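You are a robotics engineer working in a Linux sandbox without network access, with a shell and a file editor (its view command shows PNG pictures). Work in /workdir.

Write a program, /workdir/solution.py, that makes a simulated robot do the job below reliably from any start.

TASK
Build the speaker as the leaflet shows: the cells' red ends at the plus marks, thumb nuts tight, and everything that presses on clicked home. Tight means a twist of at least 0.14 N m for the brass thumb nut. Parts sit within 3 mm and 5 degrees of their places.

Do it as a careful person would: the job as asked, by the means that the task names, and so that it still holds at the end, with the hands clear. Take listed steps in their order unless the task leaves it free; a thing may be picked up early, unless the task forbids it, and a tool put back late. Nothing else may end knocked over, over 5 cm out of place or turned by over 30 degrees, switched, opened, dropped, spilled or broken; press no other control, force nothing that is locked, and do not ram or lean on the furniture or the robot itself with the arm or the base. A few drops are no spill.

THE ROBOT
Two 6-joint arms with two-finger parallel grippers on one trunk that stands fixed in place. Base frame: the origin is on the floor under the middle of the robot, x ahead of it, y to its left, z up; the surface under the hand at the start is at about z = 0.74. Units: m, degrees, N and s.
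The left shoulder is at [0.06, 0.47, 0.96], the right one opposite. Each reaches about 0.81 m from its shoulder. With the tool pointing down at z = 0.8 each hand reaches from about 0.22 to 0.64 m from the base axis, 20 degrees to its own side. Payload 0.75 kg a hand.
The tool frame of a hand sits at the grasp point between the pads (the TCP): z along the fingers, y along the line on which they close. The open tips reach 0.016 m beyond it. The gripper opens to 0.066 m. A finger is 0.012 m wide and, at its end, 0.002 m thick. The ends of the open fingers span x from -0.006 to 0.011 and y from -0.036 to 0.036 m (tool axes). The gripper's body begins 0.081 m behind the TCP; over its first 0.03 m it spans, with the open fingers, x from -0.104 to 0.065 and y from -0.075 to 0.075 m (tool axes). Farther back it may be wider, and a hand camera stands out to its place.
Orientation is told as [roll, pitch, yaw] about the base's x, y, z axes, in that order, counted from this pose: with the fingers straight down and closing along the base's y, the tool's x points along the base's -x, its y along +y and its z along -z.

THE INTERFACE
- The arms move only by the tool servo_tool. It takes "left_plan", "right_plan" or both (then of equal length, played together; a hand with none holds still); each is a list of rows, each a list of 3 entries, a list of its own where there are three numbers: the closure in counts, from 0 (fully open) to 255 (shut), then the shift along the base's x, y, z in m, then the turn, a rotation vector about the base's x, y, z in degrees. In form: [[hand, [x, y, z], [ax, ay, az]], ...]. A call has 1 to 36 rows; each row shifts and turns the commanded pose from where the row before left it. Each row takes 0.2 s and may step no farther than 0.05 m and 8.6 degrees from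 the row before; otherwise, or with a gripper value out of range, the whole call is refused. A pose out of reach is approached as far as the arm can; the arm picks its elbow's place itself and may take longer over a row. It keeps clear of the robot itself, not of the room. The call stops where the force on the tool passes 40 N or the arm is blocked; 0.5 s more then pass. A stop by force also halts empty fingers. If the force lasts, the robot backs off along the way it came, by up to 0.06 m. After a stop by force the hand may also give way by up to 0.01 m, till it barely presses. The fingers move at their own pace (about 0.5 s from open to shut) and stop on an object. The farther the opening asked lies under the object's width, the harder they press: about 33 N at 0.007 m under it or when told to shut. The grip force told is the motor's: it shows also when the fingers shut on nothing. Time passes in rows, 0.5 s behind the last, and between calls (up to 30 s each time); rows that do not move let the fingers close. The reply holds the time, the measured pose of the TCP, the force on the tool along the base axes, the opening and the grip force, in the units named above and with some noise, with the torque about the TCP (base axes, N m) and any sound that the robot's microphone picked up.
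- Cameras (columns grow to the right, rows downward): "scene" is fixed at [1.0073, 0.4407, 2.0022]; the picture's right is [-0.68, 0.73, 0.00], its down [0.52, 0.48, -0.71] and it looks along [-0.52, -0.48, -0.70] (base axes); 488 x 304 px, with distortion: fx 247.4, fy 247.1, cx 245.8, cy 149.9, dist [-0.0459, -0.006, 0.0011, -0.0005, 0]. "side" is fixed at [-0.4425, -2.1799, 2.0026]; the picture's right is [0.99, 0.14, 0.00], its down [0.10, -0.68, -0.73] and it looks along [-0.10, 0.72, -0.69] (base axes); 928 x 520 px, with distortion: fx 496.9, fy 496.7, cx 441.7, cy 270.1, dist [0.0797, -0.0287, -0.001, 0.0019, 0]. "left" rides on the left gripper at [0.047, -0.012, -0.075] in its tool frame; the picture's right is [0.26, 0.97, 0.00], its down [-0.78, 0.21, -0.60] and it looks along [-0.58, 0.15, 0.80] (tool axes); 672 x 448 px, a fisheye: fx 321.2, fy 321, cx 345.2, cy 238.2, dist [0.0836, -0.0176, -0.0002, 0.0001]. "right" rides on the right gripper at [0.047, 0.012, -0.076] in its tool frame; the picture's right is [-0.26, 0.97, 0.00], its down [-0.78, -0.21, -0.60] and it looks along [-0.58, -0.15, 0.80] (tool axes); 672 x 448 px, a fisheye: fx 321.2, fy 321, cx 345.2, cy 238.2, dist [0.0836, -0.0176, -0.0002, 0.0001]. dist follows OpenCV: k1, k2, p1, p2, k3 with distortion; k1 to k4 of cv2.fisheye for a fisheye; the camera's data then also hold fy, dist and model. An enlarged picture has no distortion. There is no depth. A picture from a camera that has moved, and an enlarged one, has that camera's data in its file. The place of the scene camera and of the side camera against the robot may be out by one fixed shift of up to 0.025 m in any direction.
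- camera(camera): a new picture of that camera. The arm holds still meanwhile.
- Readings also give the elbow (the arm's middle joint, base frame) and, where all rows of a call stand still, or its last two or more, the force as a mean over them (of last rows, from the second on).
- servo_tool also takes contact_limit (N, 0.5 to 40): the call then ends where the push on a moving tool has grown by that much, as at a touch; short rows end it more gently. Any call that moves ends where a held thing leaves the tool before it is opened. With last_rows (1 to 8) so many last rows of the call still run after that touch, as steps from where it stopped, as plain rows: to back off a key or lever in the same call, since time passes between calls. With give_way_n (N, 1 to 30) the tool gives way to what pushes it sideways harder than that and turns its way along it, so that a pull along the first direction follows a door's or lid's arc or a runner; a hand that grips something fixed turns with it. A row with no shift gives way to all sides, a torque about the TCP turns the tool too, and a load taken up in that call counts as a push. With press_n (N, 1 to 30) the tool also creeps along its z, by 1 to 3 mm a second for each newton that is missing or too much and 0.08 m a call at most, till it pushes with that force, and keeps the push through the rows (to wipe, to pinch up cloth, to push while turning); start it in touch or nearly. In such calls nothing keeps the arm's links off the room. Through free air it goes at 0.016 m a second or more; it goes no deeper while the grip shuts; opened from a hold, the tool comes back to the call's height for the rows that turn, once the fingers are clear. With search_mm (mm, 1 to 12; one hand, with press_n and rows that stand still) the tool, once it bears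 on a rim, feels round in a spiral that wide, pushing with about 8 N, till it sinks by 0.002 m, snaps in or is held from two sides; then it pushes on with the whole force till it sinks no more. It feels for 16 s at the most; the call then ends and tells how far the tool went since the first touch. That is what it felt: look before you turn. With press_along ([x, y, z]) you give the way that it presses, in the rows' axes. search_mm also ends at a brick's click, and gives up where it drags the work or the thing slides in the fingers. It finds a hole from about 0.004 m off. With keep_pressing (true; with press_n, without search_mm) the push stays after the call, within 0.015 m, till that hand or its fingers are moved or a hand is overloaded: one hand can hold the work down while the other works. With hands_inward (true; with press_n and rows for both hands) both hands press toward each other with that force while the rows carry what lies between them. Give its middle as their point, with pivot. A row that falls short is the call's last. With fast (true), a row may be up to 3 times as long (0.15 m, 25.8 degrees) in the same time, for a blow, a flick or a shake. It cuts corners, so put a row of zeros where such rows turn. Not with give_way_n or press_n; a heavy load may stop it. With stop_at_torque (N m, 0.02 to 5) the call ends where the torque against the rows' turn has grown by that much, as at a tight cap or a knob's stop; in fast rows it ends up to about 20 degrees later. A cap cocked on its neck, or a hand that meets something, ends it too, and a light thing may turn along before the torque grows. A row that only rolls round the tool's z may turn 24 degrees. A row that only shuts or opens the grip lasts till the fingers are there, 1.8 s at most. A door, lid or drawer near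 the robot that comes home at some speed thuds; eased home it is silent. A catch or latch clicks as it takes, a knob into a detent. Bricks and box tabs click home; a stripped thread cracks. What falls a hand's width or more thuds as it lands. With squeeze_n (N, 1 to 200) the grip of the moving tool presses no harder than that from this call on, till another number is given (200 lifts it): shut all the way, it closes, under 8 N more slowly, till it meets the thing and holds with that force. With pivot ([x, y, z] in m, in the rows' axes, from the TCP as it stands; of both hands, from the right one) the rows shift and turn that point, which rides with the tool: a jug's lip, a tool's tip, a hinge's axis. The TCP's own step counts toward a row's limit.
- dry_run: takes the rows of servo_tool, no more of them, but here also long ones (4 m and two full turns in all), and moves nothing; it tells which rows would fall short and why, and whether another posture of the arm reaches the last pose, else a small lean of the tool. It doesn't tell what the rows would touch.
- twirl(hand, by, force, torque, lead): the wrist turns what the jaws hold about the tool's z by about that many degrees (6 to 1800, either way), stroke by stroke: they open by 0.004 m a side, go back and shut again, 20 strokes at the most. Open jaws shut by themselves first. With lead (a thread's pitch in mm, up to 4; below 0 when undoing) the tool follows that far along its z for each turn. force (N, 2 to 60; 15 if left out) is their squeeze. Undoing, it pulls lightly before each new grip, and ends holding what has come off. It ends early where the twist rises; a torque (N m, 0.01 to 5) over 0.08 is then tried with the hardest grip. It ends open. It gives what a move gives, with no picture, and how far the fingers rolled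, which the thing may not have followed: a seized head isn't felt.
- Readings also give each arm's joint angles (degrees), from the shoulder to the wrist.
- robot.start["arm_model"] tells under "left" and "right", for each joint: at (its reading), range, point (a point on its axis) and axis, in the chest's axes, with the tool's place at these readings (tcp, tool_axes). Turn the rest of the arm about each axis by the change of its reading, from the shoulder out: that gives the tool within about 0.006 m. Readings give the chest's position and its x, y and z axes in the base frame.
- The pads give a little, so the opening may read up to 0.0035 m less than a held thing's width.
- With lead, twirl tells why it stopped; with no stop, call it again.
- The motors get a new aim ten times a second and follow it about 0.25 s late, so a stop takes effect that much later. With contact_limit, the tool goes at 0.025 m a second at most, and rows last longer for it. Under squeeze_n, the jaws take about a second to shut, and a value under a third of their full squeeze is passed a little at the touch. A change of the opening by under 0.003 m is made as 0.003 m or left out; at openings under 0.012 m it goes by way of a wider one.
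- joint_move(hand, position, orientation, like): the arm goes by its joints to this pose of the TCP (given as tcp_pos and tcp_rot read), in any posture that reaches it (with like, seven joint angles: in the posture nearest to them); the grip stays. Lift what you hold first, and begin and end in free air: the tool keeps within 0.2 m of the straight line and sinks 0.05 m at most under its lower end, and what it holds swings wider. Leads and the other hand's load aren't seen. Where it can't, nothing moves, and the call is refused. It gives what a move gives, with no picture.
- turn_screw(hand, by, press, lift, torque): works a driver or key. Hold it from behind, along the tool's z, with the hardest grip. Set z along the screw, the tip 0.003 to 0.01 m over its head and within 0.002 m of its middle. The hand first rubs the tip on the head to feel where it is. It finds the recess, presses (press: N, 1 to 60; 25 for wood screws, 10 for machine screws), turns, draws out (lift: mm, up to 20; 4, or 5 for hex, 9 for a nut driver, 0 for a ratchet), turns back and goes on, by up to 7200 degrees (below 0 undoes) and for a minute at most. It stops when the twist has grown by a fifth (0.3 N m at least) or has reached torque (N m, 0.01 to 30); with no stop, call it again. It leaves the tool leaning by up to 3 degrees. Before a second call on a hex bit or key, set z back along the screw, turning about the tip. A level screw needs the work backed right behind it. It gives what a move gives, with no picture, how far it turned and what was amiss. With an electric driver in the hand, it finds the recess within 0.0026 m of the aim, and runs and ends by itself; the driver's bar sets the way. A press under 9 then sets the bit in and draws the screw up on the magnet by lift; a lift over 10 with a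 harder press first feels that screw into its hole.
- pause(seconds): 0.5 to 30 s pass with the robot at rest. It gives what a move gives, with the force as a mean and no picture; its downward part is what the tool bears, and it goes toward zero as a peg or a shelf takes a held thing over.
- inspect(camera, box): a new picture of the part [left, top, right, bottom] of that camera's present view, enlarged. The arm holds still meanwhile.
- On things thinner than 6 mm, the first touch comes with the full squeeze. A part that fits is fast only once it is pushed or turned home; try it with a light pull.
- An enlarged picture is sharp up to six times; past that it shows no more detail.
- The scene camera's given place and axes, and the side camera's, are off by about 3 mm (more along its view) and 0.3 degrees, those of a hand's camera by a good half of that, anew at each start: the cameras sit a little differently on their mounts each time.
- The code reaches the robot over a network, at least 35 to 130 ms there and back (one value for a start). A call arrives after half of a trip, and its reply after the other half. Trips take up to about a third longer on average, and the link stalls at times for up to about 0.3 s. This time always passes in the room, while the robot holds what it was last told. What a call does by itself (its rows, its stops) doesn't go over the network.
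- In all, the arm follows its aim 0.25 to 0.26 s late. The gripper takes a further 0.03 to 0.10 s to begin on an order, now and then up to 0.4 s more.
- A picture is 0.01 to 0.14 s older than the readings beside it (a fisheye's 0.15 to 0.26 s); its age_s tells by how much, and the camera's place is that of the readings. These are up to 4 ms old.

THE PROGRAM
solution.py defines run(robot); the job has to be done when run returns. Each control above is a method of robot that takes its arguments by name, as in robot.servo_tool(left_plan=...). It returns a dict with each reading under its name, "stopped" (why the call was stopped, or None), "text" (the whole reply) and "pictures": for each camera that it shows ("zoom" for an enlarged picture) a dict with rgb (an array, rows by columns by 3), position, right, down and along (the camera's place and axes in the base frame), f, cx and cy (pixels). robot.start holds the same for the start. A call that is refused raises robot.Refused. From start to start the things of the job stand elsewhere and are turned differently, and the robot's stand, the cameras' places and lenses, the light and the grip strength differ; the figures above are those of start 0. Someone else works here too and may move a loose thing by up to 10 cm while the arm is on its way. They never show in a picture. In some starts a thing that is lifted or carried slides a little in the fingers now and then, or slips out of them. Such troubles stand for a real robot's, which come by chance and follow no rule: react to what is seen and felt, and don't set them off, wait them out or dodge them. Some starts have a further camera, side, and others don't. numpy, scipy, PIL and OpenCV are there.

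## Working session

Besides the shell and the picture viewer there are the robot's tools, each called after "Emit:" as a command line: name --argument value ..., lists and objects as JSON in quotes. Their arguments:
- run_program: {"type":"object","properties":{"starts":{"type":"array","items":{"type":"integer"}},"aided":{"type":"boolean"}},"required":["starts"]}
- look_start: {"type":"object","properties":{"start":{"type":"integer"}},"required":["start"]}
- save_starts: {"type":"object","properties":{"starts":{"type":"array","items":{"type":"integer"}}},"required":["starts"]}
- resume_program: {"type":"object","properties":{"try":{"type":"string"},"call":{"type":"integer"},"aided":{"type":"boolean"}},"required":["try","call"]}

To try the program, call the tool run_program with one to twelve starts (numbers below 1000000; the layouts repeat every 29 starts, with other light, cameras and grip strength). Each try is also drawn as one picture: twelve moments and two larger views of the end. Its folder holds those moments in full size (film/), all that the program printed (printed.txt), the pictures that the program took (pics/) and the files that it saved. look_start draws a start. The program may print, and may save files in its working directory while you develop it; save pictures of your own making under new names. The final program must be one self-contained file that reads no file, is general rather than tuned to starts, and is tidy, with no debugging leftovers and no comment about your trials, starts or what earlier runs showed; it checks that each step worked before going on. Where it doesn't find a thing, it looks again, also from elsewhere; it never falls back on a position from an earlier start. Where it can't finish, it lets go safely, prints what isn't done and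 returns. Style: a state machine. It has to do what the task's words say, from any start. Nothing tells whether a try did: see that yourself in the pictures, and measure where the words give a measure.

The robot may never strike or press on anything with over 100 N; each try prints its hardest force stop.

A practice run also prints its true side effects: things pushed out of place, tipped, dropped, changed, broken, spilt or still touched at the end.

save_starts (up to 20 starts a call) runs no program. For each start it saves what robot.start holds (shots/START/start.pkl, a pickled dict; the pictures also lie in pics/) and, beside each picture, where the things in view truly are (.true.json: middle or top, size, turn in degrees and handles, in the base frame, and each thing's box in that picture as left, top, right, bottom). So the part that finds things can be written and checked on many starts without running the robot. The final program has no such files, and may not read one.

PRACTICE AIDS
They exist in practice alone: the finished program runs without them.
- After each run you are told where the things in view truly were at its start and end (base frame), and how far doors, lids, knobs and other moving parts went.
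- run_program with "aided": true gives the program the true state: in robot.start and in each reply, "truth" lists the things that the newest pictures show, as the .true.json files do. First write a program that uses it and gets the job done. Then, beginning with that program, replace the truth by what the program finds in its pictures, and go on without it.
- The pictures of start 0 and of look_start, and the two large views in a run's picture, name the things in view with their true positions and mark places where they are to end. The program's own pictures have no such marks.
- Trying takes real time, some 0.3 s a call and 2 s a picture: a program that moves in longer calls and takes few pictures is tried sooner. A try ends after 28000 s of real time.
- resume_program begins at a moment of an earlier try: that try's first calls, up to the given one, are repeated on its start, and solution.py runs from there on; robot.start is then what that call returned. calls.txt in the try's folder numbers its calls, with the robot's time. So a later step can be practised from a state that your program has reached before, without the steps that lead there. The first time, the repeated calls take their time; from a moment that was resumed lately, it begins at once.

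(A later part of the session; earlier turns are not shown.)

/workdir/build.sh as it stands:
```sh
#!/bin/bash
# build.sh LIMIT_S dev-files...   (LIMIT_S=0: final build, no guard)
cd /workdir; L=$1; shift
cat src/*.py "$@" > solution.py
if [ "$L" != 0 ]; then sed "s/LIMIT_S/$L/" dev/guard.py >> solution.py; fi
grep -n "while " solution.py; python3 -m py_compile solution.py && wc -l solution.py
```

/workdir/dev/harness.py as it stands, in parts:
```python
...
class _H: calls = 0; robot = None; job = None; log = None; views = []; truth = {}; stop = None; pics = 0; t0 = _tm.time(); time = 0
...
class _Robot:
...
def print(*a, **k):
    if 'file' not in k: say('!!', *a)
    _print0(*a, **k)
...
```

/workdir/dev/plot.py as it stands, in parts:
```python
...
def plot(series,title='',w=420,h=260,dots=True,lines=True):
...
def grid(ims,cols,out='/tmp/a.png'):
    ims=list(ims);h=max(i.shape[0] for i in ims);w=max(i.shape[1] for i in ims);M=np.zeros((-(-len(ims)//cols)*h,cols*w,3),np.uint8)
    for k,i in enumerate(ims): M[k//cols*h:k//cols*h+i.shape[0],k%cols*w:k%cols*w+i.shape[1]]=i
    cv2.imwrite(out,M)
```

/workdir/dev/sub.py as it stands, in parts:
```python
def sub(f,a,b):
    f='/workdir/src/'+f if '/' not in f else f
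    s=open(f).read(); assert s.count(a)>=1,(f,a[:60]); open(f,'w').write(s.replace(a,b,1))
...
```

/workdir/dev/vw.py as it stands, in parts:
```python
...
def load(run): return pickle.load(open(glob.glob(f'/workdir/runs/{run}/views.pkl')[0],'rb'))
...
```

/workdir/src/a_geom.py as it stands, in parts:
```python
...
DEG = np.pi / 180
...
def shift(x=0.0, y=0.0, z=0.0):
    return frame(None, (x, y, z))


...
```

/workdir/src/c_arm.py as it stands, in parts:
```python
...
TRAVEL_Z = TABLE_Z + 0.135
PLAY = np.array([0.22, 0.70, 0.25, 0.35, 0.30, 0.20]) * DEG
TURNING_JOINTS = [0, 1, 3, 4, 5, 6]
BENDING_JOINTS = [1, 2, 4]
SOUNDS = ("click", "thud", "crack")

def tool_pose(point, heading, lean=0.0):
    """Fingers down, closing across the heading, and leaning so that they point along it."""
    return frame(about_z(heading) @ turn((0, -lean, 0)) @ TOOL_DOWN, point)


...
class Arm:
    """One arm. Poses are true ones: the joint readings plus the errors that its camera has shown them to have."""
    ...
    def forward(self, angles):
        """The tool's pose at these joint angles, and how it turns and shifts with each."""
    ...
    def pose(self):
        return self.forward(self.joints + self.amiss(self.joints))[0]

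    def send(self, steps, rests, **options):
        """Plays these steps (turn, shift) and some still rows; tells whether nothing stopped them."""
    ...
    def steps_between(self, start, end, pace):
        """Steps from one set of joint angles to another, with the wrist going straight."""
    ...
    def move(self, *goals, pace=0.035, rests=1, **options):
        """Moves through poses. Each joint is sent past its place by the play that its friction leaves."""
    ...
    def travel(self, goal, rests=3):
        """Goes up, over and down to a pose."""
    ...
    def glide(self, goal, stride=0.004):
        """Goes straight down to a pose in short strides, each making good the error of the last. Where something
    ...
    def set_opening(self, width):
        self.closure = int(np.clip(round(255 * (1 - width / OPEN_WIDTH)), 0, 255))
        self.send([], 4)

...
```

```bash
cd /workdir; cat dev/harness.py dev/_stop.py dev/resume.py dev/vw.py dev/lg.sh dev/sub.py dev/guard.py dev/ident.py dev/plot.py
```

```text
# ================= development harness (not part of the final program)
import pickle as _pk, io as _io, os as _os, time as _tm, traceback as _tb, base64 as _b64, zlib as _zl
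np.set_printoptions(precision=2, suppress=True, linewidth=200)
_NAMED = {k: v for k, v in list(globals().items()) if isinstance(v, (Part, Shape))}
_NAMED.update({k + '.shape': v.shape for k, v in list(_NAMED.items()) if isinstance(v, Part)})
_IDS = {id(v): k for k, v in _NAMED.items()}
class _H: calls = 0; robot = None; job = None; log = None; views = []; truth = {}; stop = None; pics = 0; t0 = _tm.time(); time = 0
class _P(_pk.Pickler):
    def persistent_id(self, o):
        if o is _H.robot and o is not None: return 'robot'
        return _IDS.get(id(o))
    def reducer_override(self, o):
        if isinstance(o, type) and o.__name__ in ('Job', 'Arm', 'Eye', 'Bench', 'Item', 'Step', 'Sighting', 'Shape'): return (_pk.loads, (_pk.dumps(None),)) if 0 else NotImplemented
        return NotImplemented
def _flat(o, memo):
    if o is _H.robot and o is not None: return ('@', 'robot')
    if id(o) in _IDS: return ('@', _IDS[id(o)])
    if type(o).__name__ in ('Job', 'Arm', 'Eye', 'Bench', 'Item', 'Step', 'Sighting'):
        if id(o) not in memo:
            memo[id(o)] = None
            memo[id(o)] = (type(o).__name__, {k: _flat({a: b for a, b in v.items() if a not in ('pictures', 'truth')} if k == 'reply' else v, memo) for k, v in o.__dict__.items()})
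        return ('#', id(o))
    if isinstance(o, dict): return ('d', [(_flat(k, memo), _flat(v, memo)) for k, v in o.items()])
    if isinstance(o, (list, tuple, set)): return (type(o).__name__[0], [_flat(v, memo) for v in o])
    return ('v', o)
def _unflat(data, robot):
    root, memo = data
    objs = {k: globals()[n].__new__(globals()[n]) for k, (n, _) in memo.items()}
    def u(x):
        t, v = x
        if t == '@': return robot if v == 'robot' else _NAMED[v]
        if t == '#': return objs[v]
        if t == 'd': return {u(a): u(b) for a, b in v}
        if t in 'lts': return {'l': list, 't': tuple, 's': set}[t](u(a) for a in v)
        return v
    for k, (_, d) in memo.items(): objs[k].__dict__.update({a: u(b) for a, b in d.items()})
    return u(root)
def say(*a):
    if _H.log: print(*a, file=_H.log, flush=True)
def _pp(P): return '(%.1f %.1f %.1f | %.1f %.1f %.1f)' % (*(P[:3, 3] / MM), P[0, 2] / DEG, P[1, 2] / DEG, yaw_of(P) / DEG)
class _Robot:
    def __init__(self, r): self._r = r; self.start = r.start; self.Refused = r.Refused
    def __getattr__(self, name):
        f = getattr(self._r, name)
        def call(**kw):
            try: r = f(**kw)
            finally: _H.calls += 1
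            _H.time = r.get('time', _H.time)
            if 'truth' in r: _H.truth = r['truth']
            if name in ('inspect', 'camera'): _H.pics += 1; return r
            side = kw.get('hand') or ('left' if 'left_plan' in kw else 'right')
            rows = kw.get(side + '_plan') or []
            extra = ' / '.join(l for l in r['text'].split('\n') if not l.startswith(('time', 'left_', 'right_', 'chest', 'truth', 'stops so far')) and 'joints allow' not in l)[:600]
            say('  %d t%.0f %s %s n%d d%s %s-> p%s F%s T%s o%.1f g%.0f %s' % (_H.calls, _H.time, name[:5], side[0], len(rows), np.round(np.sum([x[1] for x in rows], 0) / MM, 1) if rows else '',
                {k: v for k, v in kw.items() if 'plan' not in k and k != 'hand'} or '', np.round(np.array(r[side + '_tcp_pos']) / MM, 1), np.array(r[side + '_force']), np.array(r[side + '_torque']), r[side + '_opening'] / MM, r[side + '_grasp_force'], extra))
            return r
        return call
_look0 = Eye.look
def _look(self, points, covers=()):
    v = _look0(self, points, covers); v.rec = dict(n=len(_H.views), call=_H.calls, state=_H.job.state, side=self.arm.side, camera=v.camera, f=v.focal, c=v.centre, opening=self.arm.opening, tool=self.arm.pose, joints=self.arm.joints.copy(), fits=[], truth=_H.truth,
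        jpg=cv2.imencode('.jpg', v.rgb[:, :, ::-1], [cv2.IMWRITE_JPEG_QUALITY, 95, cv2.IMWRITE_JPEG_SAMPLING_FACTOR, cv2.IMWRITE_JPEG_SAMPLING_FACTOR_444])[1])
    _H.views.append(v.rec); say(' view', v.rec['n'], self.arm.side, 'call', _H.calls, _pp(self.arm.pose)); return v
Eye.look = _look
def _rec(view, shape, seen, guess=None, tag='', others=()):
    if not hasattr(view, 'rec'): return
    names = lambda things: [(_IDS[id(s)], p) for s, p in things if id(s) in _IDS]
    view.rec['fits'].append(dict(shape=_IDS.get(id(shape)), pose=seen.pose.copy(), score=seen.score, guess=guess, others=names([*view.covers, *others])))
    say('   %s %s s%.2f' % (tag, shape.name, seen.score), *(['a%.2f sh%.2f t%.2f' % (seen.agreement, seen.shown, seen.tone)] if isinstance(seen, Sighting) else []), _pp(seen.pose), '' if guess is None else 'd' + str(gap(seen.pose, guess) / np.repeat([DEG, MM], 3)))
_pin0, _dis0, _spot0 = pinpoint, discover, spot_parts
def pinpoint(view, shape, guess, spread, others=(), *a, **k):
    s = _pin0(view, shape, guess, spread, others, *a, **k); _rec(view, shape, s, guess, 'pin', others); return s
def discover(view, shape, *a, **k):
    f = _dis0(view, shape, *a, **k)
    for s in f[:2]: _rec(view, shape, s, None, 'dis')
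    return f
def spot_parts(view, part, *a, **k):
    f = _spot0(view, part, *a, **k)
    for s in f: _rec(view, part.shape, s, None, 'spot')
    return f
_cal0 = Eye.calibrate
def _cal(self):
    r = _cal0(self); say('   cal', self.arm.side, self.arm.errors / DEG, self.mount_turn / DEG, 'mount', (self.mount - self.given_mount)[:3, 3] / MM, [_pp(p) for p in r.values()][-2:]); return r
Eye.calibrate = _cal
_adv0 = Job.advance
def _adv(self):
    st = self.state; k = self.bench.steps.index(self.step) if self.step else -1
    memo = {}; _pk.dump((_flat(self, memo), memo), open('snap_%04d_%s.pkl' % (_H.calls, st), 'wb'))
    say('STATE', st, 'call', _H.calls, 'step', k, self.step and self.step.part.name, self.arm.side, 't%.0f real%.0f' % (_H.time, _tm.time() - _H.t0))
    if _H.stop and _H.stop(self): self.state = 'finish'; return
    _adv0(self)
    if st in ('take_stock', 'search', 'survey'):
        say(' shell', _pp(self.bench.shell) if self.bench.shell is not None else None, 'edge', self.bench.table_edge, 'trays', [_pp(p) for p in self.bench.trays.values()])
        for i in self.bench.stock: say('  stock', i.part.name, '%.2f' % i.score, _pp(i.pose))
    if st == 'choose' and self.state == 'pick': say(' plan', self.arm.side, 'lean %.0f' % (np.arccos(min(1, -self.grip[2, 2])) / DEG), 'spot', None if self.spot is None else _pp(self.spot))
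Job.advance = _adv
_print0 = print
def print(*a, **k):
    if 'file' not in k: say('!!', *a)
    _print0(*a, **k)
RESUME = None
def run(robot):
    _H.log = open('log.txt', 'w'); _H.robot = robot = _Robot(robot)
    try:
        if RESUME:
            _H.calls = RESUME[0]; _H.job = job = _unflat(_pk.loads(_zl.decompress(_b64.b64decode(RESUME[1]))), robot)
            if 'patch_job' in globals(): patch_job(job)
        else: _H.job = job = Job(robot)
        job.run()
    except Exception: print(_tb.format_exc()[-900:])
    finally: _pk.dump(_H.views, open('views.pkl', 'wb')); print('calls', _H.calls, 'pics', _H.pics, 'sim %.0f real %.0f' % (_H.time, _tm.time() - _H.t0))
_H.stop=lambda j: j.state=="choose" and j.bench.steps[4].done
# resume.py RUN CALL STATE -> writes dev/_res.py
import sys,glob,zlib,base64
f=glob.glob(f'/workdir/runs/{sys.argv[1]}/snap_{int(sys.argv[2]):04d}_{sys.argv[3]}.pkl')[0]
open('/workdir/dev/_res.py','w').write(f"\nRESUME=({int(sys.argv[2])},{base64.b64encode(zlib.compress(open(f,'rb').read()))!r})\n")
# vw.py RUN "idx list" size cols [nofit]
import sys,pickle,glob; sys.path.insert(0,'/workdir'); sys.path.insert(0,'/workdir/dev')
import numpy as np,cv2
from plot import grid
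src=''.join(open(f).read() for f in sorted(glob.glob('/workdir/src/*.py')))+open('/workdir/dev/harness.py').read()
exec(compile(src,'sol','exec'))
def load(run): return pickle.load(open(glob.glob(f'/workdir/runs/{run}/views.pkl')[0],'rb'))
def view(r):
    v=View(dict(f=r['f'],cx=r['c'][0],cy=r['c'][1],rgb=cv2.imdecode(r['jpg'],1)[:,:,::-1]),r['camera'],[(fingers_shape(r['opening']),r['tool'])]); return v
def snap(run,pat): return _unflat(pickle.load(open(sorted(glob.glob(f'/workdir/runs/{run}/snap_{pat}.pkl'))[-1],'rb')),None)
def overlay(v,im,shape,pose,others=()):
    e,_=v.edges_of(shape,pose,others)
    if len(e):
        fin=max(2,.45*MM/v.pixel_size(carry(pose,shape.middle))); off,st,_=v.probe(pose,e,1.5*fin)
        for u,o,k in zip(v.project(carry(pose,e[:,:3])),off,st): cv2.circle(im,tuple(np.round(u*16).astype(int)),22,(0,255,0) if k>.3 and abs(o)<.7*fin else (0,0,255),-1,cv2.LINE_AA,4)
def base(v): return np.ascontiguousarray((255*(v.rgb[:,:,::-1]/255)**.75).astype(np.uint8))
def picture(r,size,fits=True,label=''):
    v=view(r); im=base(v)
    for f in r['fits'] if fits else ():
        if f['shape']: overlay(v,im,_NAMED[f['shape']],f['pose'],[(_NAMED[n],p) for n,p in f['others']])
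    k=size/max(im.shape[:2]); im=cv2.resize(im,None,fx=k,fy=k,interpolation=cv2.INTER_AREA if k<1 else cv2.INTER_CUBIC); cv2.putText(im,f"{label}{r['n']} {r['state']}",(3,14),0,.5,(0,255,255)); return im
if __name__=='__main__':
    ims=[]
    for run in sys.argv[1].split(','):
        V=load(run); ims+=[picture(V[i],int(sys.argv[3]),len(sys.argv)<6,run.split('start')[-1]+':') for i in eval(sys.argv[2]) if i<len(V)]
    grid(ims,int(sys.argv[4]))
__all__=[k for k in globals() if not k.startswith('__')]
#!/bin/bash
# lg.sh RUN FROM TO  : log between call numbers
awk -v a=$2 -v b=$3 '/^  [0-9]+ t/{c=$1} c>=a && c<=b' /workdir/runs/$1/log.txt | sed -E 's#(left|right) joints allow a turn about the tool.s z of: \[[^]]*\]( / )?##; s#stops so far: [0-9]+, the hardest at [0-9]+ N( / )?##; s/ servo / /; s/ +/ /g; s/\[ /[/g; s/ \]/]/g' | cut -c1-${4:-300}
def sub(f,a,b):
    f='/workdir/src/'+f if '/' not in f else f
    s=open(f).read(); assert s.count(a)>=1,(f,a[:60]); open(f,'w').write(s.replace(a,b,1))
def block(f,start,end,new):
    f='/workdir/src/'+f if '/' not in f else f
    s=open(f).read(); i=s.index(start); j=s.index(end,i+1) if end else len(s); open(f,'w').write(s[:i]+new+s[j:])


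import faulthandler as _fh, sys as _sys
_run_inner = run
def run(robot):
    _fh.dump_traceback_later(LIMIT_S, exit=True, file=_sys.__stderr__)
    try: _run_inner(robot)
    finally: _fh.cancel_dump_traceback_later()

import pickle
def run(robot):
    A=[Arm(robot,s) for s in('left','right')]; A[0].partner,A[1].partner=A[1],A[0]
    A[0].travel(tool_pose((.36,.08,.9),-60*DEG)); A[1].travel(tool_pose((.42,-.3,.9),30*DEG))
    for a in A: a.send([],3)
    q=[a.joints.copy() for a in A]; log=[]; rng=np.random.default_rng(1)
    def go(d,rests=1):
        P={}
        for k,a in enumerate(A):
            s=gap(a.forward(q[k]+d)[0],a.forward(q[k])[0]); q[k]=q[k]+d
            P[a.side+'_plan']=[[0,s[3:].tolist(),(s[:3]/DEG).tolist()]]+[[0,[0,0,0],[0,0,0]]]*rests
        r=robot.servo_tool(**P)
        for a in A: a.take(r)
        log.append((r['time'],np.array(q),np.array([a.joints for a in A]),np.array([np.r_[r[a.side+'_torque'],r[a.side+'_force']]@a.forward(a.joints)[1] for a in A]),rests))
    sg=np.array([1,1,-1,1,-1,1.])
    for n,s in((10,1),(22,-1),(22,1)):
        for _ in range(n): go(s*sg*PLAY*.2)
    for _ in range(8): go(0*sg,6)
    for _ in range(60): go(rng.choice([-1,1],6)*PLAY*rng.choice([.3,1,2,2.6],6)-.2*(q[0]-log[0][1][0]))
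    pickle.dump(log,open('id.pkl','wb'))
import numpy as np,cv2
COL=[(0,0,220),(0,150,0),(220,0,0),(0,150,200),(200,0,200),(150,150,0),(0,0,0)]
def plot(series,title='',w=420,h=260,dots=True,lines=True):
    im=np.full((h,w,3),255,np.uint8); X=np.concatenate([np.asarray(s[0],float) for s in series]);Y=np.concatenate([np.asarray(s[1],float) for s in series])
    x0,x1,y0,y1=X.min(),X.max()+1e-9,Y.min(),Y.max()+1e-9
    f=lambda x,y:(int(40+(x-x0)/(x1-x0)*(w-50)),int(h-20-(y-y0)/(y1-y0)*(h-40)))
    for t in np.linspace(0,1,5):
        y=y0+t*(y1-y0);x=x0+t*(x1-x0);cv2.line(im,f(x0,y),f(x1,y),(225,)*3);cv2.line(im,f(x,y0),f(x,y1),(225,)*3)
        cv2.putText(im,'%.3g'%y,(0,f(x0,y)[1]+4),0,.35,(0,0,0));cv2.putText(im,'%.3g'%x,(f(x,y0)[0]-15,h-5),0,.35,(0,0,0))
    for s,c in zip(series,COL*3):
        p=[f(a,b) for a,b in zip(s[0],s[1])]
        if lines: cv2.polylines(im,[np.array(p)],False,c,1,cv2.LINE_AA)
        if dots:
            for a in p: cv2.circle(im,a,2,c,-1)
    cv2.putText(im,title,(45,13),0,.45,(0,0,0));return im
def grid(ims,cols,out='/tmp/a.png'):
    ims=list(ims);h=max(i.shape[0] for i in ims);w=max(i.shape[1] for i in ims);M=np.zeros((-(-len(ims)//cols)*h,cols*w,3),np.uint8)
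    for k,i in enumerate(ims): M[k//cols*h:k//cols*h+i.shape[0],k%cols*w:k%cols*w+i.shape[1]]=i
    cv2.imwrite(out,M)
```

```bash
cd /workdir; ls runs runs/019_start19; cat > dev/id1.py <<'E'
import sys,pickle; sys.path.insert(0,'/workdir/dev')
import numpy as np
from plot import *
D=np.pi/180
ims=[]
for run in ('019_start19','019_start106'):
    L=pickle.load(open(f'/workdir/runs/{run}/id.pkl','rb'))
    q=np.array([l[1] for l in L])/D; m=np.array([l[2] for l in L])/D
    for j in range(6):
        ims.append(plot([(q[:62,a,j]-q[0,a,j],m[:62,a,j]-m[0,a,j]) for a in range(2)],f'{run[4:]} j{j}',320,230))
    for j in range(6):
        ims.append(plot([(np.diff(m[61:,a,j]),(q-m)[62:,a,j]-(q-m)[62:,a,j].mean()) for a in range(2)],f'lag vs move j{j}',320,230,lines=False))
grid(ims,6)
E
python3 dev/id1.py
```

```text
runs:
002_start1
004_start0
005_start0
006_start2
007_start2
008_start15
008_start19
008_start2
009_start19
010_start19
011_start19
012_start19
013_start19
013_start7
014_start19
014_start7
015_start2
016_start19
016_start7
017_start0
017_start10
017_start17
017_start19
017_start25
017_start3
017_start6
017_start8
018_start19
018_start25
018_start3
018_start8
019_start106
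019_start19

runs/019_start19:
calls.txt
film
film.png
id.pkl
pics
printed.txt
solution.py
```

View /tmp/a.png

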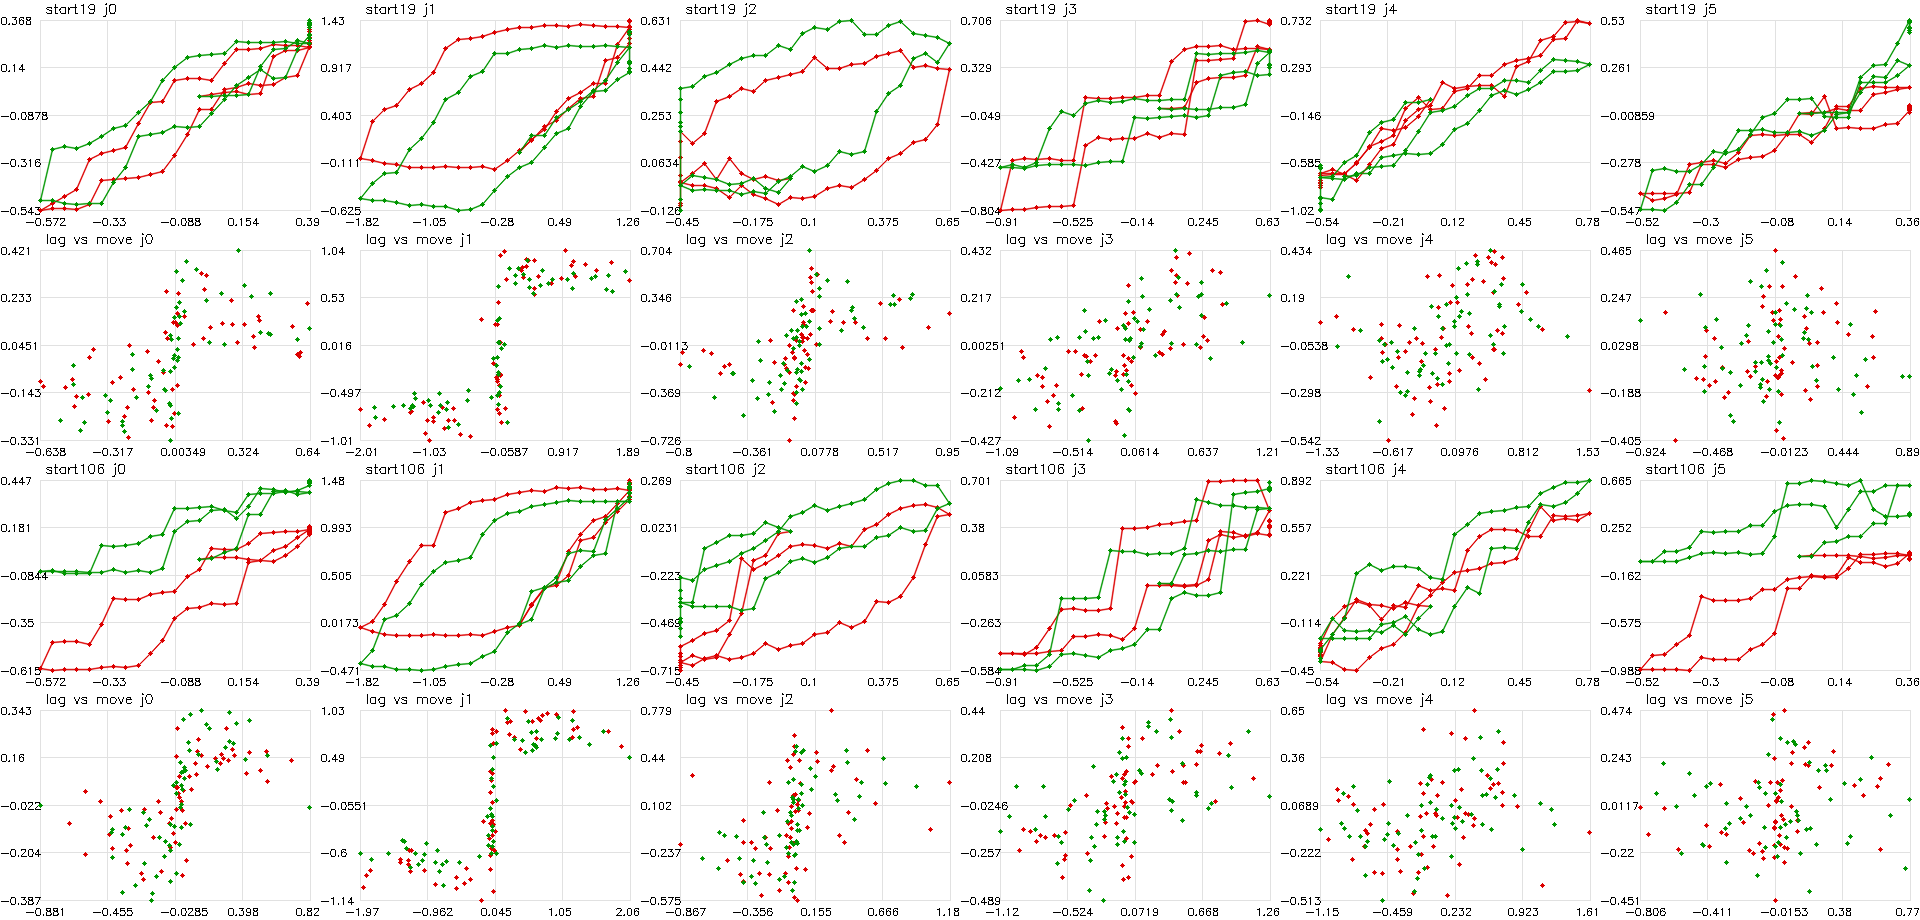

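```bash
cd /workdir; cat > dev/id2.py <<'E'
import sys,pickle; sys.path.insert(0,'/workdir/dev')
import numpy as np
from plot import *
D=np.pi/180
ims=[]
for run in ('019_start19','019_start106'):
    L=pickle.load(open(f'/workdir/runs/{run}/id.pkl','rb'))
    q=np.array([l[1] for l in L])/D; m=np.array([l[2] for l in L])/D; t=np.array([l[3] for l in L])
    for a in range(2):
        print(run,a,[ '%.1f r%.2f'%(np.polyfit((q-m)[:,a,j]*D,t[:,a,j],1)[0],np.corrcoef((q-m)[:,a,j],t[:,a,j])[0,1]) for j in range(6)])
    for j in range(6):
        ims.append(plot([((q-m)[:,a,j],t[:,a,j]) for a in range(2)],f'torque vs lag j{j}',300,220,lines=False))
grid(ims,6)
E
python3 dev/id2.py; grep -n STATE runs/018_start19/log.txt; dev/lg.sh 018_start19 120 150 260
```

```text
019_start19 0 ['-47.9 r-0.42', '-37.1 r-0.53', '-278.2 r-0.72', '-23.3 r-0.52', '-23.7 r-0.05', '-2.2 r-0.18']
019_start19 1 ['-35.5 r-0.43', '-45.2 r-0.62', '-285.5 r-0.84', '-23.6 r-0.61', '-48.1 r-0.12', '-2.5 r-0.14']
019_start106 0 ['-36.3 r-0.32', '-37.4 r-0.49', '-279.6 r-0.65', '-23.1 r-0.61', '-195.5 r-0.43', '-1.6 r-0.13']
019_start106 1 ['-24.6 r-0.35', '-46.0 r-0.62', '-321.1 r-0.78', '-23.2 r-0.56', '-119.8 r-0.33', '-3.9 r-0.30']
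1:STATE prepare call 0 step -1 None left t0 real0
8:STATE survey call 6 step -1 None left t8 real8
95:STATE take_stock call 39 step -1 None right t60 real69
166:STATE shift_shell call 56 step -1 None left t95 real115
192:STATE shift_shell call 79 step -1 None right t130 real150
193:STATE choose call 79 step -1 None right t130 real151
196:STATE pick call 80 step 0 cell left t134 real154
210:STATE place call 92 step 0 cell left t150 real170
239:STATE press call 116 step 0 cell left t175 real209
243:STATE check call 119 step 0 cell left t180 real217
247:STATE choose call 122 step 0 cell left t184 real220
249:STATE pick call 122 step 1 cell left t184 real220
271:STATE place call 141 step 1 cell left t206 real247
303:STATE press call 168 step 1 cell left t235 real291
307:STATE check call 171 step 1 cell left t240 real301
311:STATE choose call 174 step 1 cell left t244 real304
313:STATE pick call 174 step 2 amplifier board left t244 real304
332:STATE place call 191 step 2 amplifier board left t264 real325
363:STATE press call 217 step 2 amplifier board left t293 real370
366:STATE check call 219 step 2 amplifier board left t296 real375
369:STATE choose call 221 step 2 amplifier board left t299 real377
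371:STATE pick call 221 step 3 front panel left t299 real377
385:STATE place call 233 step 3 front panel left t316 real395
407:STATE recover call 242 step 3 front panel left t331 real425
 120 t182 l n8 d[16.3 -1. 67.6] -> p[324.4 -8.8 876.7] F[7.7 -12.4 -3.] T[0.14 0.2 0.07] o25.1 g0 
 121 t184 l n5 d[-4.4 4.9 -35.3] -> p[320.9 -6.2 858.] F[0.3 -1. 4.5] T[0.24 0.03 -0.01] o25.1 g0 
 view 31 left call 122 (321.4 -10.1 857.8 | 9.2 -17.6 -62.0)
STATE choose call 122 step 0 cell left t184 real220
 plan left lean 0 spot None
STATE pick call 122 step 1 cell left t184 real220
 123 t186 l n4 d[0. 0. 0.] -> p[321.4 -5.6 857.2] F[-0.9 1.5 3.7] T[0.16 -0.07 -0.09] o30.1 g0 
 124 t188 l n10 d[120.2 251. 27.8] -> p[437.3 246.9 875.9] F[-1.7 1.1 -3.6] T[-0.16 -0.16 0.05] o30.1 g0 
 125 t190 l n6 d[0.7 -3.9 -76.6] -> p[442.7 242.5 809.9] F[2.1 -0.4 3.3] T[0.05 0.23 0.04] o30.1 g0 
 view 32 left call 126 (448.0 238.9 811.7 | 0.5 -0.1 50.2)
 pin cell s0.85 a0.85 sh0.93 t1.00 (435.3 250.4 754.6 | -0.1 0.6 96.0) d[-0.68 -0.18 -10.99 -7.41 -0.79 1.46]
 127 t192 l n5 d[-9.3 -4.2 10.4] -> p[431.1 240.7 809.4] F[10.3 -5.7 -3.9] T[0.18 0.13 -0.07] o30.1 g0 
 view 33 left call 128 (436.2 237.4 811.5 | -0.3 -1.2 -122.5)
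 pin cell s0.84 a0.84 sh1.00 t1.00 (435.1 250.7 756.0 | -0.1 0.5 95.8) d[0.07 0.01 -0.2 -0.22 0.25 1.37]
 129 t193 l n4 d[-2.5 16.5 -36.8] -> p[429.1 252. 785.1] F[0.8 -1. 3.7] T[0.04 0.23 0.05] o30.1 g0 
 130 t194 l n2 d[1.9 -2.4 0.7] -> p[428.9 253.5 782.7] F[-7.4 5.1 2.6] T[-0.18 -0.15 0.05] o30.1 g0 
 131 t195 l n2 d[0.8 -2.1 -0.6] -> p[430.9 252. 782.2] F[-5.9 3.5 2.4] T[0.01 -0.12 -0.03] o30.1 g0 
 132 t196 l n2 d[-2.3 3.3 3.5] -> p[429.2 253.7 781.4] F[6. -3.2 -4.1] T[-0.19 -0.18 0.1] o30.1 g0 
 133 t197 l n2 d[3. -2.4 -3.8] -> p[429.3 251.9 781.6] F[-6.6 2.3 2.6] T[0.11 -0.01 -0.07] o30.1 g0 
 134 t198 l n2 d[-0.7 1.9 -0.2] -> p[429.7 253.6 781.5] F[-6.5 3.9 2.6] T[-0.21 -0.16 0.07] o30.1 g0 
 135 t199 l n2 d[-2.2 -1.2 -7.9] -> p[429.8 252. 775.2] F[-1.3 1. 3.2] T[0.19 0.14 -0.03] o30.1 g0 
 136 t200 l n2 d[0.3 1.5 -6.2] -> p[430. 252.6 770.] F[-0.1 0.5 2.4] T[0. 0.24 0.08] o30.1 g0 
 137 t201 l n2 d[-0.9 -0.8 -4.5] -> p[430.1 250.6 765.8] F[1.2 -1. 4.4] T[0.18 0.18 -0.08] o30.1 g0 
 138 t202 l n2 d[1.3 2.2 1.2] -> p[428.3 255.6 764.1] F[-5.8 3.3 2.2] T[-0.06 -0.07 0.06] o30.1 g0 
 139 t203 l n2 d[1.9 -4.9 0.4] -> p[429.5 252.2 764.] F[-6.3 3.6 3.2] T[0.13 0.13 -0.05] o30.1 g0 
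 140 t204 l n4 d[0. 0. 0.] -> p[430.3 251.4 764.] F[-1.5 0.4 4.6] T[0.29 0.16 -0.03] o17.2 g32 
 141 t206 l n6 d[1.5 0.1 56.3] -> p[428.6 253.9 808.5] F[1. -0.5 -6.6] T[-0.18 -0.1 0.06] o17.2 g33 
STATE place call 141 step 1 cell left t206 real247
 142 t209 l n11 d[-159.8 -268. 55.8] -> p[272.7 -16. 873.] F[-4.6 11.3 -1.1] T[-0.15 0.03 0.] o17.2 g33 
 143 t210 l n5 d[1. 2. -58.9] -> p[275.8 -16.6 817.9] F[0.4 -1.5 3.3] T[0.21 -0.05 0.] o17.2 g33 
 view 34 left call 144 (276.6 -21.3 817.2 | 0.7 -1.0 -24.1)
 pin cell s0.72 a0.72 sh0.74 t0.78 (277.5 -20.0 807.2 | -0.5 -1.3 89.0) d[2.07 -0.02 -0.43 0.73 -2.98 0.48]
 pin shell s0.73 a0.86 sh0.25 t1.00 (291.0 -5.3 744.9 | 0.0 0.5 -90.9) d[-0.05 0.04 0.27 -0.07 3.34 0.31]
 145 t212 l n4 d[-1.6 12.1 -12.1] -> p[272.2 0.5 790.3] F[5.8 -14.1 -6.] T[0.22 0. -0.03] o17.2 g33 
 view 35 left call 146 (273.6 -4.2 790.2 | 0.1 -2.6 -83.0)
 pin cell s0.62 a0.72 sh0.73 t0.56 (274.0 -2.4 780.6 | 0.0 0.6 89.9) d[-0.34 0.01 0.75 -0.44 0.78 0.39]
 pin shell s0.56 a0.82 sh0.20 t1.00 (291.4 -5.4 745.4 | -0.1 0.5 -90.9) d[0.02 -0.09 0.06 0.32 -0.11 0.53]
 147 t214 l n2 d[-3. -0.3 -10.6] -> p[271.9 -0.3 792.6] F[-4.3 10.8 1.9] T[-0.13 0.03 0.09] o17.2 g33 
 148 t215 l n2 d[2.5 -0.8 -3.] -> p[271.3 -1.1 789.3] F[-4.9 9.5 2.4] T[0.23 0.02 -0.08] o17.2 g33 
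 149 t216 l n2 d[2.3 0.2 5.3] -> p[273.5 -1.6 789.4] F[1.1 -3.3 -1.7] T[-0.04 0.09 0.06] o17.2 g33 
 150 t217 l n2 d[-4.9 1.1 -1.1] -> p[270.8 -0.2 788.6] F[-1.4 2.2 -1.1] T[-0.16 -0.22 -0.04] o17.2 g33 
```

View /tmp/a.png

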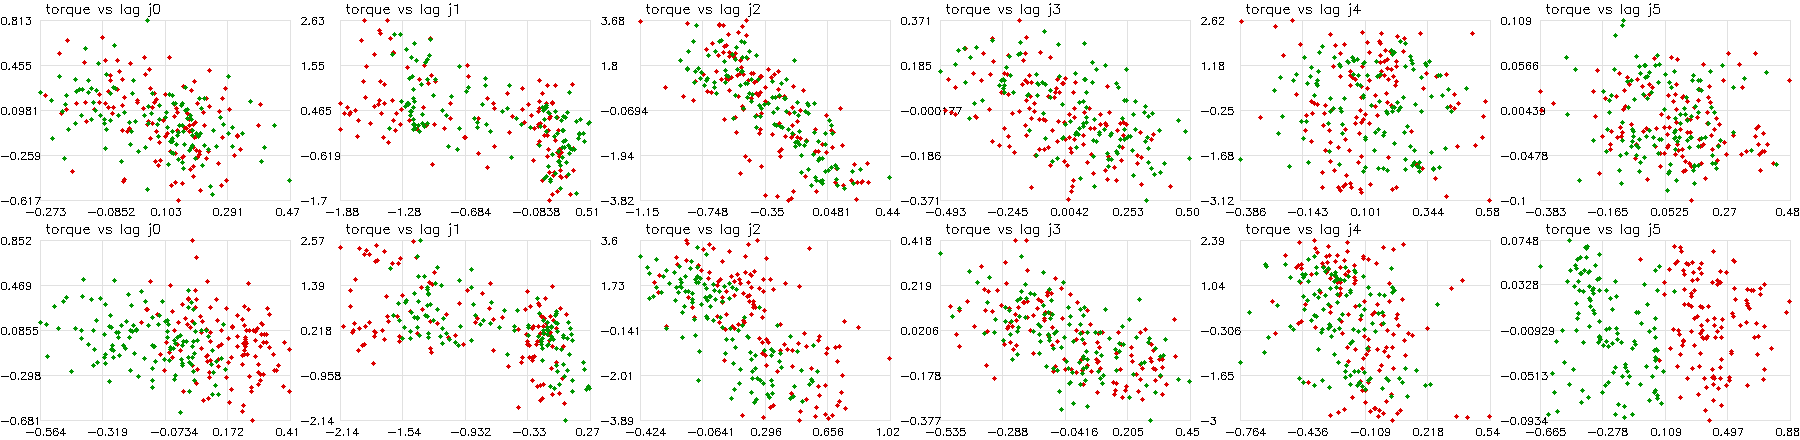

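```bash
cd /workdir; python3 - <<'E'
import sys; sys.path.insert(0,'dev')
from sub import *
sub('c_arm.py','PLAY = np.array([0.22, 0.70, 0.25, 0.35, 0.30, 0.20]) * DEG','PLAY = np.array([0.15, 0.66, 0.25, 0.15, 0.14, 0.06]) * DEG\nSTIFFNESS = np.array([43.0, 200, 250, 23, 37, 10])')
sub('c_arm.py','SOUNDS = ("click", "thud", "crack")','SOUNDS = ("snap", "click", "thud", "crack")')
E
cat > dev/ident2.py <<'E'

import pickle
def run(robot):
    A=[Arm(robot,s) for s in('left','right')]; A[0].partner,A[1].partner=A[1],A[0]
    log=[]; rng=np.random.default_rng(1)
    for a,spot,head,lean in((A[0],(.29,.03),-60,0),(A[0],(.29,.03),-20,22),(A[1],(.29,-.08),90,15)):
        a.set_opening(0)
        P=tool_pose((*spot,.80),head*DEG,lean*DEG); a.travel(P); a.glide(shift(z=-.09)@P,.006)
        q0=a.joints.copy(); q=[q0+a.slack]
        def go(aim,tag):
            st=a.steps_between(q[0],aim,.01); ok=a.send(list(st),3); q[0]=aim if ok else a.joints
            r=a.reply; log.append((tag,aim,a.joints.copy(),np.r_[r[a.side+'_torque'],r[a.side+'_force']],a.forward(a.joints)[1],ok,a.forward(a.joints)[0]))
        J=a.forward(q0)[1]
        for F in (0,5,10,15,20,25): go(q0-F*J[5]/STIFFNESS,('F',F))
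        for k in range(14): go(q0-18*J[5]/STIFFNESS+rng.uniform(-1,1,6)*np.array([1.5,1.2,.5,1.5,1,2])*DEG,('R',k))
        go(q0,('F',0)); a.slack*=0
        a.move(shift(z=.1)@a.pose); a.travel(tool_pose((.35,.93*a.shoulder[1],.99),0))
    pickle.dump(log,open('id.pkl','wb'))
E
./build.sh 400 dev/ident2.py
```

```text
1671 solution.py
```

Emit:
run_program --starts '[19]'

```text
start 19: the program crashed; ended at 14 s after 12 calls; force stops 1, the hardest at 40 N; side effects: none; picture: runs/020_start19/film.png
truly, at the start (base frame, m): speaker shell middle [0.473, -0.011, 0.77], turned -86.0 degrees; amplifier board middle [0.305, 0.396, 0.77], turned -48.0 degrees; speaker front panel middle [0.499, 0.328, 0.76], turned -84.0 degrees; speaker driver middle [0.542, -0.258, 0.763], turned -89.0 degrees; speaker driver middle [0.543, -0.378, 0.763], turned -89.0 degrees; lithium cell middle [0.429, 0.251, 0.753], turned -84.0 degrees; lithium cell middle [0.381, 0.246, 0.753], turned -84.0 degrees; brass thumb nut middle [0.309, 0.336, 0.75], turned 96.0 degrees; brass thumb nut middle [0.315, 0.278, 0.75], turned 96.0 degrees; brass thumb nut middle [0.321, 0.221, 0.75], turned 96.0 degrees; round grille middle [0.457, -0.259, 0.752], turned 91.0 degrees; tweeter middle [0.399, -0.224, 0.755], turned 97.0 degrees; round grille middle [0.458, -0.379, 0.752], turned 91.0 degrees; tweeter middle [0.391, -0.39, 0.755], turned 91.0 degrees; volume knob middle [0.391, -0.32, 0.753], turned 91.0 degrees; green button cap middle [0.338, -0.376, 0.751], turned 91.0 degrees
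truly, at the end (base frame, m): speaker shell middle [0.473, -0.011, 0.77], turned -86.0 degrees; amplifier board middle [0.305, 0.396, 0.77], turned -48.0 degrees; speaker front panel middle [0.499, 0.328, 0.76], turned -84.0 degrees; speaker driver middle [0.542, -0.258, 0.763], turned -89.0 degrees; speaker driver middle [0.543, -0.378, 0.763], turned -89.0 degrees; lithium cell middle [0.429, 0.251, 0.753], turned -84.0 degrees; lithium cell middle [0.381, 0.246, 0.753], turned -84.0 degrees; brass thumb nut middle [0.309, 0.336, 0.75], turned 96.0 degrees; brass thumb nut middle [0.315, 0.278, 0.75], turned 96.0 degrees; brass thumb nut middle [0.321, 0.221, 0.75], turned 96.0 degrees; round grille middle [0.457, -0.259, 0.752], turned 91.0 degrees; tweeter middle [0.399, -0.224, 0.755], turned 97.0 degrees; round grille middle [0.458, -0.379, 0.752], turned 91.0 degrees; tweeter middle [0.391, -0.39, 0.755], turned 91.0 degrees; volume knob middle [0.391, -0.32, 0.753], turned 91.0 degrees; green button cap middle [0.338, -0.376, 0.751], turned 91.0 degrees
Traceback (most recent call last):
  File "solution.py", line 1670, in run
    try: _run_inner(robot)
         ~~~~~~~~~~^^^^^^^
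  File "solution.py", line 1653, in run
    P=tool_pose((*spot,.80),head*DEG,lean*DEG); a.travel(P); a.glide(shift(z=-.09)@P,.006)
                                                             ~~~~~~~^^^^^^^^^^^^^^^^^^^^^^
  File "solution.py", line 588, in glide
    self.require(self.move(shift(z=left - stride if left > 1.3 * stride else 0.0) @ goal), goal, np.inf)
    ~~~~~~~~~~~~^^^^^^^^^^^^^^^^^^^^^^^^^^^^^^^^^^^^^^^^^^^^^^^^^^^^^^^^^^^^^^^^^^^^^^^^^^^^^^^^^^^^^^^^
  File "solution.py", line 576, in require
    raise Trouble(f"the {self.side} arm was stopped: {self.reply['stopped']}")
<run_path>.Trouble: the left arm was stopped: stopped in row 2 (left hand): the force on the tool passed its limit at 40 N (the readings are from after the stop); the commanded pose is now the measured one
```

```bash
cd /workdir; cut -c1-420 runs/020_start19/calls.txt | tail -14; dev/lg.sh 018_start19 160 172 330;  dev/lg.sh 018_start19 211 219 330
```

```text
1 1.6 s servo_tool
2 3.8 s servo_tool
3 5.5 s servo_tool
4 6.5 s servo_tool
5 7.4 s servo_tool
6 8.4 s servo_tool
7 9.3 s servo_tool
8 10.3 s servo_tool
9 11.2 s servo_tool
10 12.2 s servo_tool
11 13.2 s servo_tool
12 14.3 s servo_tool
 160 t226 l n2 d[0. 0.3 -3.] -> p[272.2 -1.4 773.1] F[-2.9 3.5 11.9] T[0.26 0.22 0.05] o17.2 g33 heard: snap / 
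 161 t227 l n2 d[-0.4 0.5 -3.1] -> p[272.2 -1.5 772.1] F[-0.4 0.2 16.2] T[0.36 0.06 -0.04] o17.2 g34 
 162 t228 l n2 d[0.8 0. 0.8] -> p[272.2 -1.4 772.1] F[-4.9 10.2 12.8] T[-0.32 0.03 0.07] o17.2 g33 
 163 t229 l n2 d[-1.2 -0.1 -1.2] -> p[272.2 -1.4 772.2] F[-6.3 12.6 14.4] T[-0.06 -0.13 0.02] o17.2 g33 
 164 t230 l n2 d[-0.5 -1.9 2.6] -> p[272.2 -1.5 772.1] F[-0.2 1.3 15.3] T[0.13 0.26 0.05] o17.2 g33 
 165 t231 l n2 d[1.2 2.4 -4.7] -> p[272.2 -1.5 772.] F[-5.3 10.7 17.6] T[0.03 -0.13 -0.06] o17.2 g33 
 166 t232 l n2 d[0.3 0.3 -0.6] -> p[272.3 -1.5 772.] F[-6.6 12.3 19.1] T[-0.2 0.07 0.07] o17.2 g33 
 167 t233 l n2 d[0.5 0.8 -1.1] -> p[272.3 -1.5 772.] F[-3.1 6.5 18.3] T[-0.02 0.1 0.03] o17.2 g34 
 168 t235 l n7 d[-1.1 -1.6 4.3] -> p[272.3 -1.5 771.9] F[0. -1.2 16.7] T[0.36 0.03 -0.08] o17.2 g33 
STATE press call 168 step 1 cell left t235 real291
 169 t238 l n10 d[0. 0. 0.] {'press_n': 30, 'press_along': [0, 0, -1]}-> p[271.9 -4.7 765.7] F[-6.2 12.4 34.5] T[0.54 0.44 -0.1] o16.2 g33 
 170 t239 l n4 d[0. 0. 0.] -> p[276.5 -4.9 765.8] F[-6.9 14.9 30.7] T[0.13 0.27 -0.12] o25.7 g2 
 171 t240 l n4 d[1.4 -1.9 52.7] -> p[272.2 4.1 778.7] F[2.7 -5.4 -5.2] T[-0.17 -0.11 -0.05] o25.2 g0 
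STATE check call 171 step 1 cell left t240 real301
 172 t242 l n7 d[16.3 -3.5 93.3] -> p[289.1 -4.7 875.8] F[7.1 -11.6 -2.7] T[0.12 0.18 0.08] o25.2 g0 
 211 t286 l n2 d[0.3 2. -5.2] -> p[306.2 -2.9 794.3] F[-5.4 6.3 10.4] T[-0.28 -0.03 0.04] o14.8 g33 heard: snap / 
 212 t287 l n2 d[-1.1 1.1 -2.1] -> p[306.2 -2.9 794.1] F[1.9 -6.8 13.8] T[0.42 0.3 0.09] o14.8 g33 
 213 t288 l n2 d[-0.6 1.1 -1.9] -> p[306.2 -2.9 794.] F[-4. 4.7 13.] T[-0.41 0.04 0.1] o14.8 g32 
 214 t289 l n2 d[-0.6 0.5 -1.8] -> p[306.2 -2.9 794.] F[2.3 -7.4 17.3] T[0.38 0.12 0.08] o14.8 g33 
 215 t290 l n2 d[-0.4 1. -1.8] -> p[306.2 -2.9 794.] F[2.5 -7.5 17.9] T[0.43 0.18 0.02] o14.8 g34 
 216 t291 l n2 d[0. -0.4 0.4] -> p[306.2 -2.9 794.] F[-3. 4.5 15.8] T[-0.42 -0.07 0.] o14.8 g33 
 217 t293 l n6 d[2.7 -3.3 7.2] -> p[306.2 -2.9 794.] F[-6.2 8.5 9.2] T[-0.43 -0.12 0.1] o14.8 g33 
STATE press call 217 step 2 amplifier board left t293 real370
 218 t294 l n4 d[0. 0. 0.] -> p[306.7 -2.2 792.5] F[-4.2 5. 9.9] T[-0.19 0.03 0.03] o23.0 g0 
 219 t296 l n5 d[0.9 -3.4 58.2] -> p[306.2 4.9 823.3] F[0.7 -1.9 -6.3] T[-0.18 0.01 0.05] o22.8 g0 
STATE check call 219 step 2 amplifier board left t296 real375
```

```bash
cd /workdir; python3 - <<'E'
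s=open('dev/ident2.py').read()
s=s.replace("def run(robot):\n","def run(robot):\n    _H.log=open('log.txt','w'); robot=_Robot(robot)\n")
s=s.replace("a.glide(shift(z=-.09)@P,.006)","a.move(shift(z=-.03)@P)\n        for k in range(14):\n            z=a.pose[2,3]; a.move(shift(z=z-.003-.8)@P)\n            if a.lift>7: break")
open('dev/ident2.py','w').write(s)
E
./build.sh 400 dev/harness.py dev/ident2.py
```

```text
1787 solution.py
```

Emit:
run_program --starts '[19]'

```text
start 19: the program ran to its end; ended at 147 s after 95 calls; force stops 1, the hardest at 42 N; side effects: none; picture: runs/021_start19/film.png
truly, at the start (base frame, m): speaker shell middle [0.473, -0.011, 0.77], turned -86.0 degrees; amplifier board middle [0.305, 0.396, 0.77], turned -48.0 degrees; speaker front panel middle [0.499, 0.328, 0.76], turned -84.0 degrees; speaker driver middle [0.542, -0.258, 0.763], turned -89.0 degrees; speaker driver middle [0.543, -0.378, 0.763], turned -89.0 degrees; lithium cell middle [0.429, 0.251, 0.753], turned -84.0 degrees; lithium cell middle [0.381, 0.246, 0.753], turned -84.0 degrees; brass thumb nut middle [0.309, 0.336, 0.75], turned 96.0 degrees; brass thumb nut middle [0.315, 0.278, 0.75], turned 96.0 degrees; brass thumb nut middle [0.321, 0.221, 0.75], turned 96.0 degrees; round grille middle [0.457, -0.259, 0.752], turned 91.0 degrees; tweeter middle [0.399, -0.224, 0.755], turned 97.0 degrees; round grille middle [0.458, -0.379, 0.752], turned 91.0 degrees; tweeter middle [0.391, -0.39, 0.755], turned 91.0 degrees; volume knob middle [0.391, -0.32, 0.753], turned 91.0 degrees; green button cap middle [0.338, -0.376, 0.751], turned 91.0 degrees
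truly, at the end (base frame, m): speaker shell middle [0.473, -0.011, 0.77], turned -86.0 degrees; amplifier board middle [0.305, 0.396, 0.77], turned -48.0 degrees; speaker front panel middle [0.499, 0.328, 0.76], turned -84.0 degrees; speaker driver middle [0.542, -0.258, 0.763], turned -89.0 degrees; speaker driver middle [0.543, -0.378, 0.763], turned -89.0 degrees; lithium cell middle [0.429, 0.251, 0.753], turned -84.0 degrees; lithium cell middle [0.381, 0.246, 0.753], turned -84.0 degrees; brass thumb nut middle [0.309, 0.336, 0.75], turned 96.0 degrees; brass thumb nut middle [0.315, 0.278, 0.75], turned 96.0 degrees; brass thumb nut middle [0.321, 0.221, 0.75], turned 96.0 degrees; round grille middle [0.457, -0.259, 0.752], turned 91.0 degrees; tweeter middle [0.399, -0.224, 0.755], turned 97.0 degrees; round grille middle [0.458, -0.379, 0.752], turned 91.0 degrees; tweeter middle [0.391, -0.39, 0.755], turned 91.0 degrees; volume knob middle [0.391, -0.32, 0.753], turned 91.0 degrees; green button cap middle [0.338, -0.376, 0.751], turned 91.0 degrees
```

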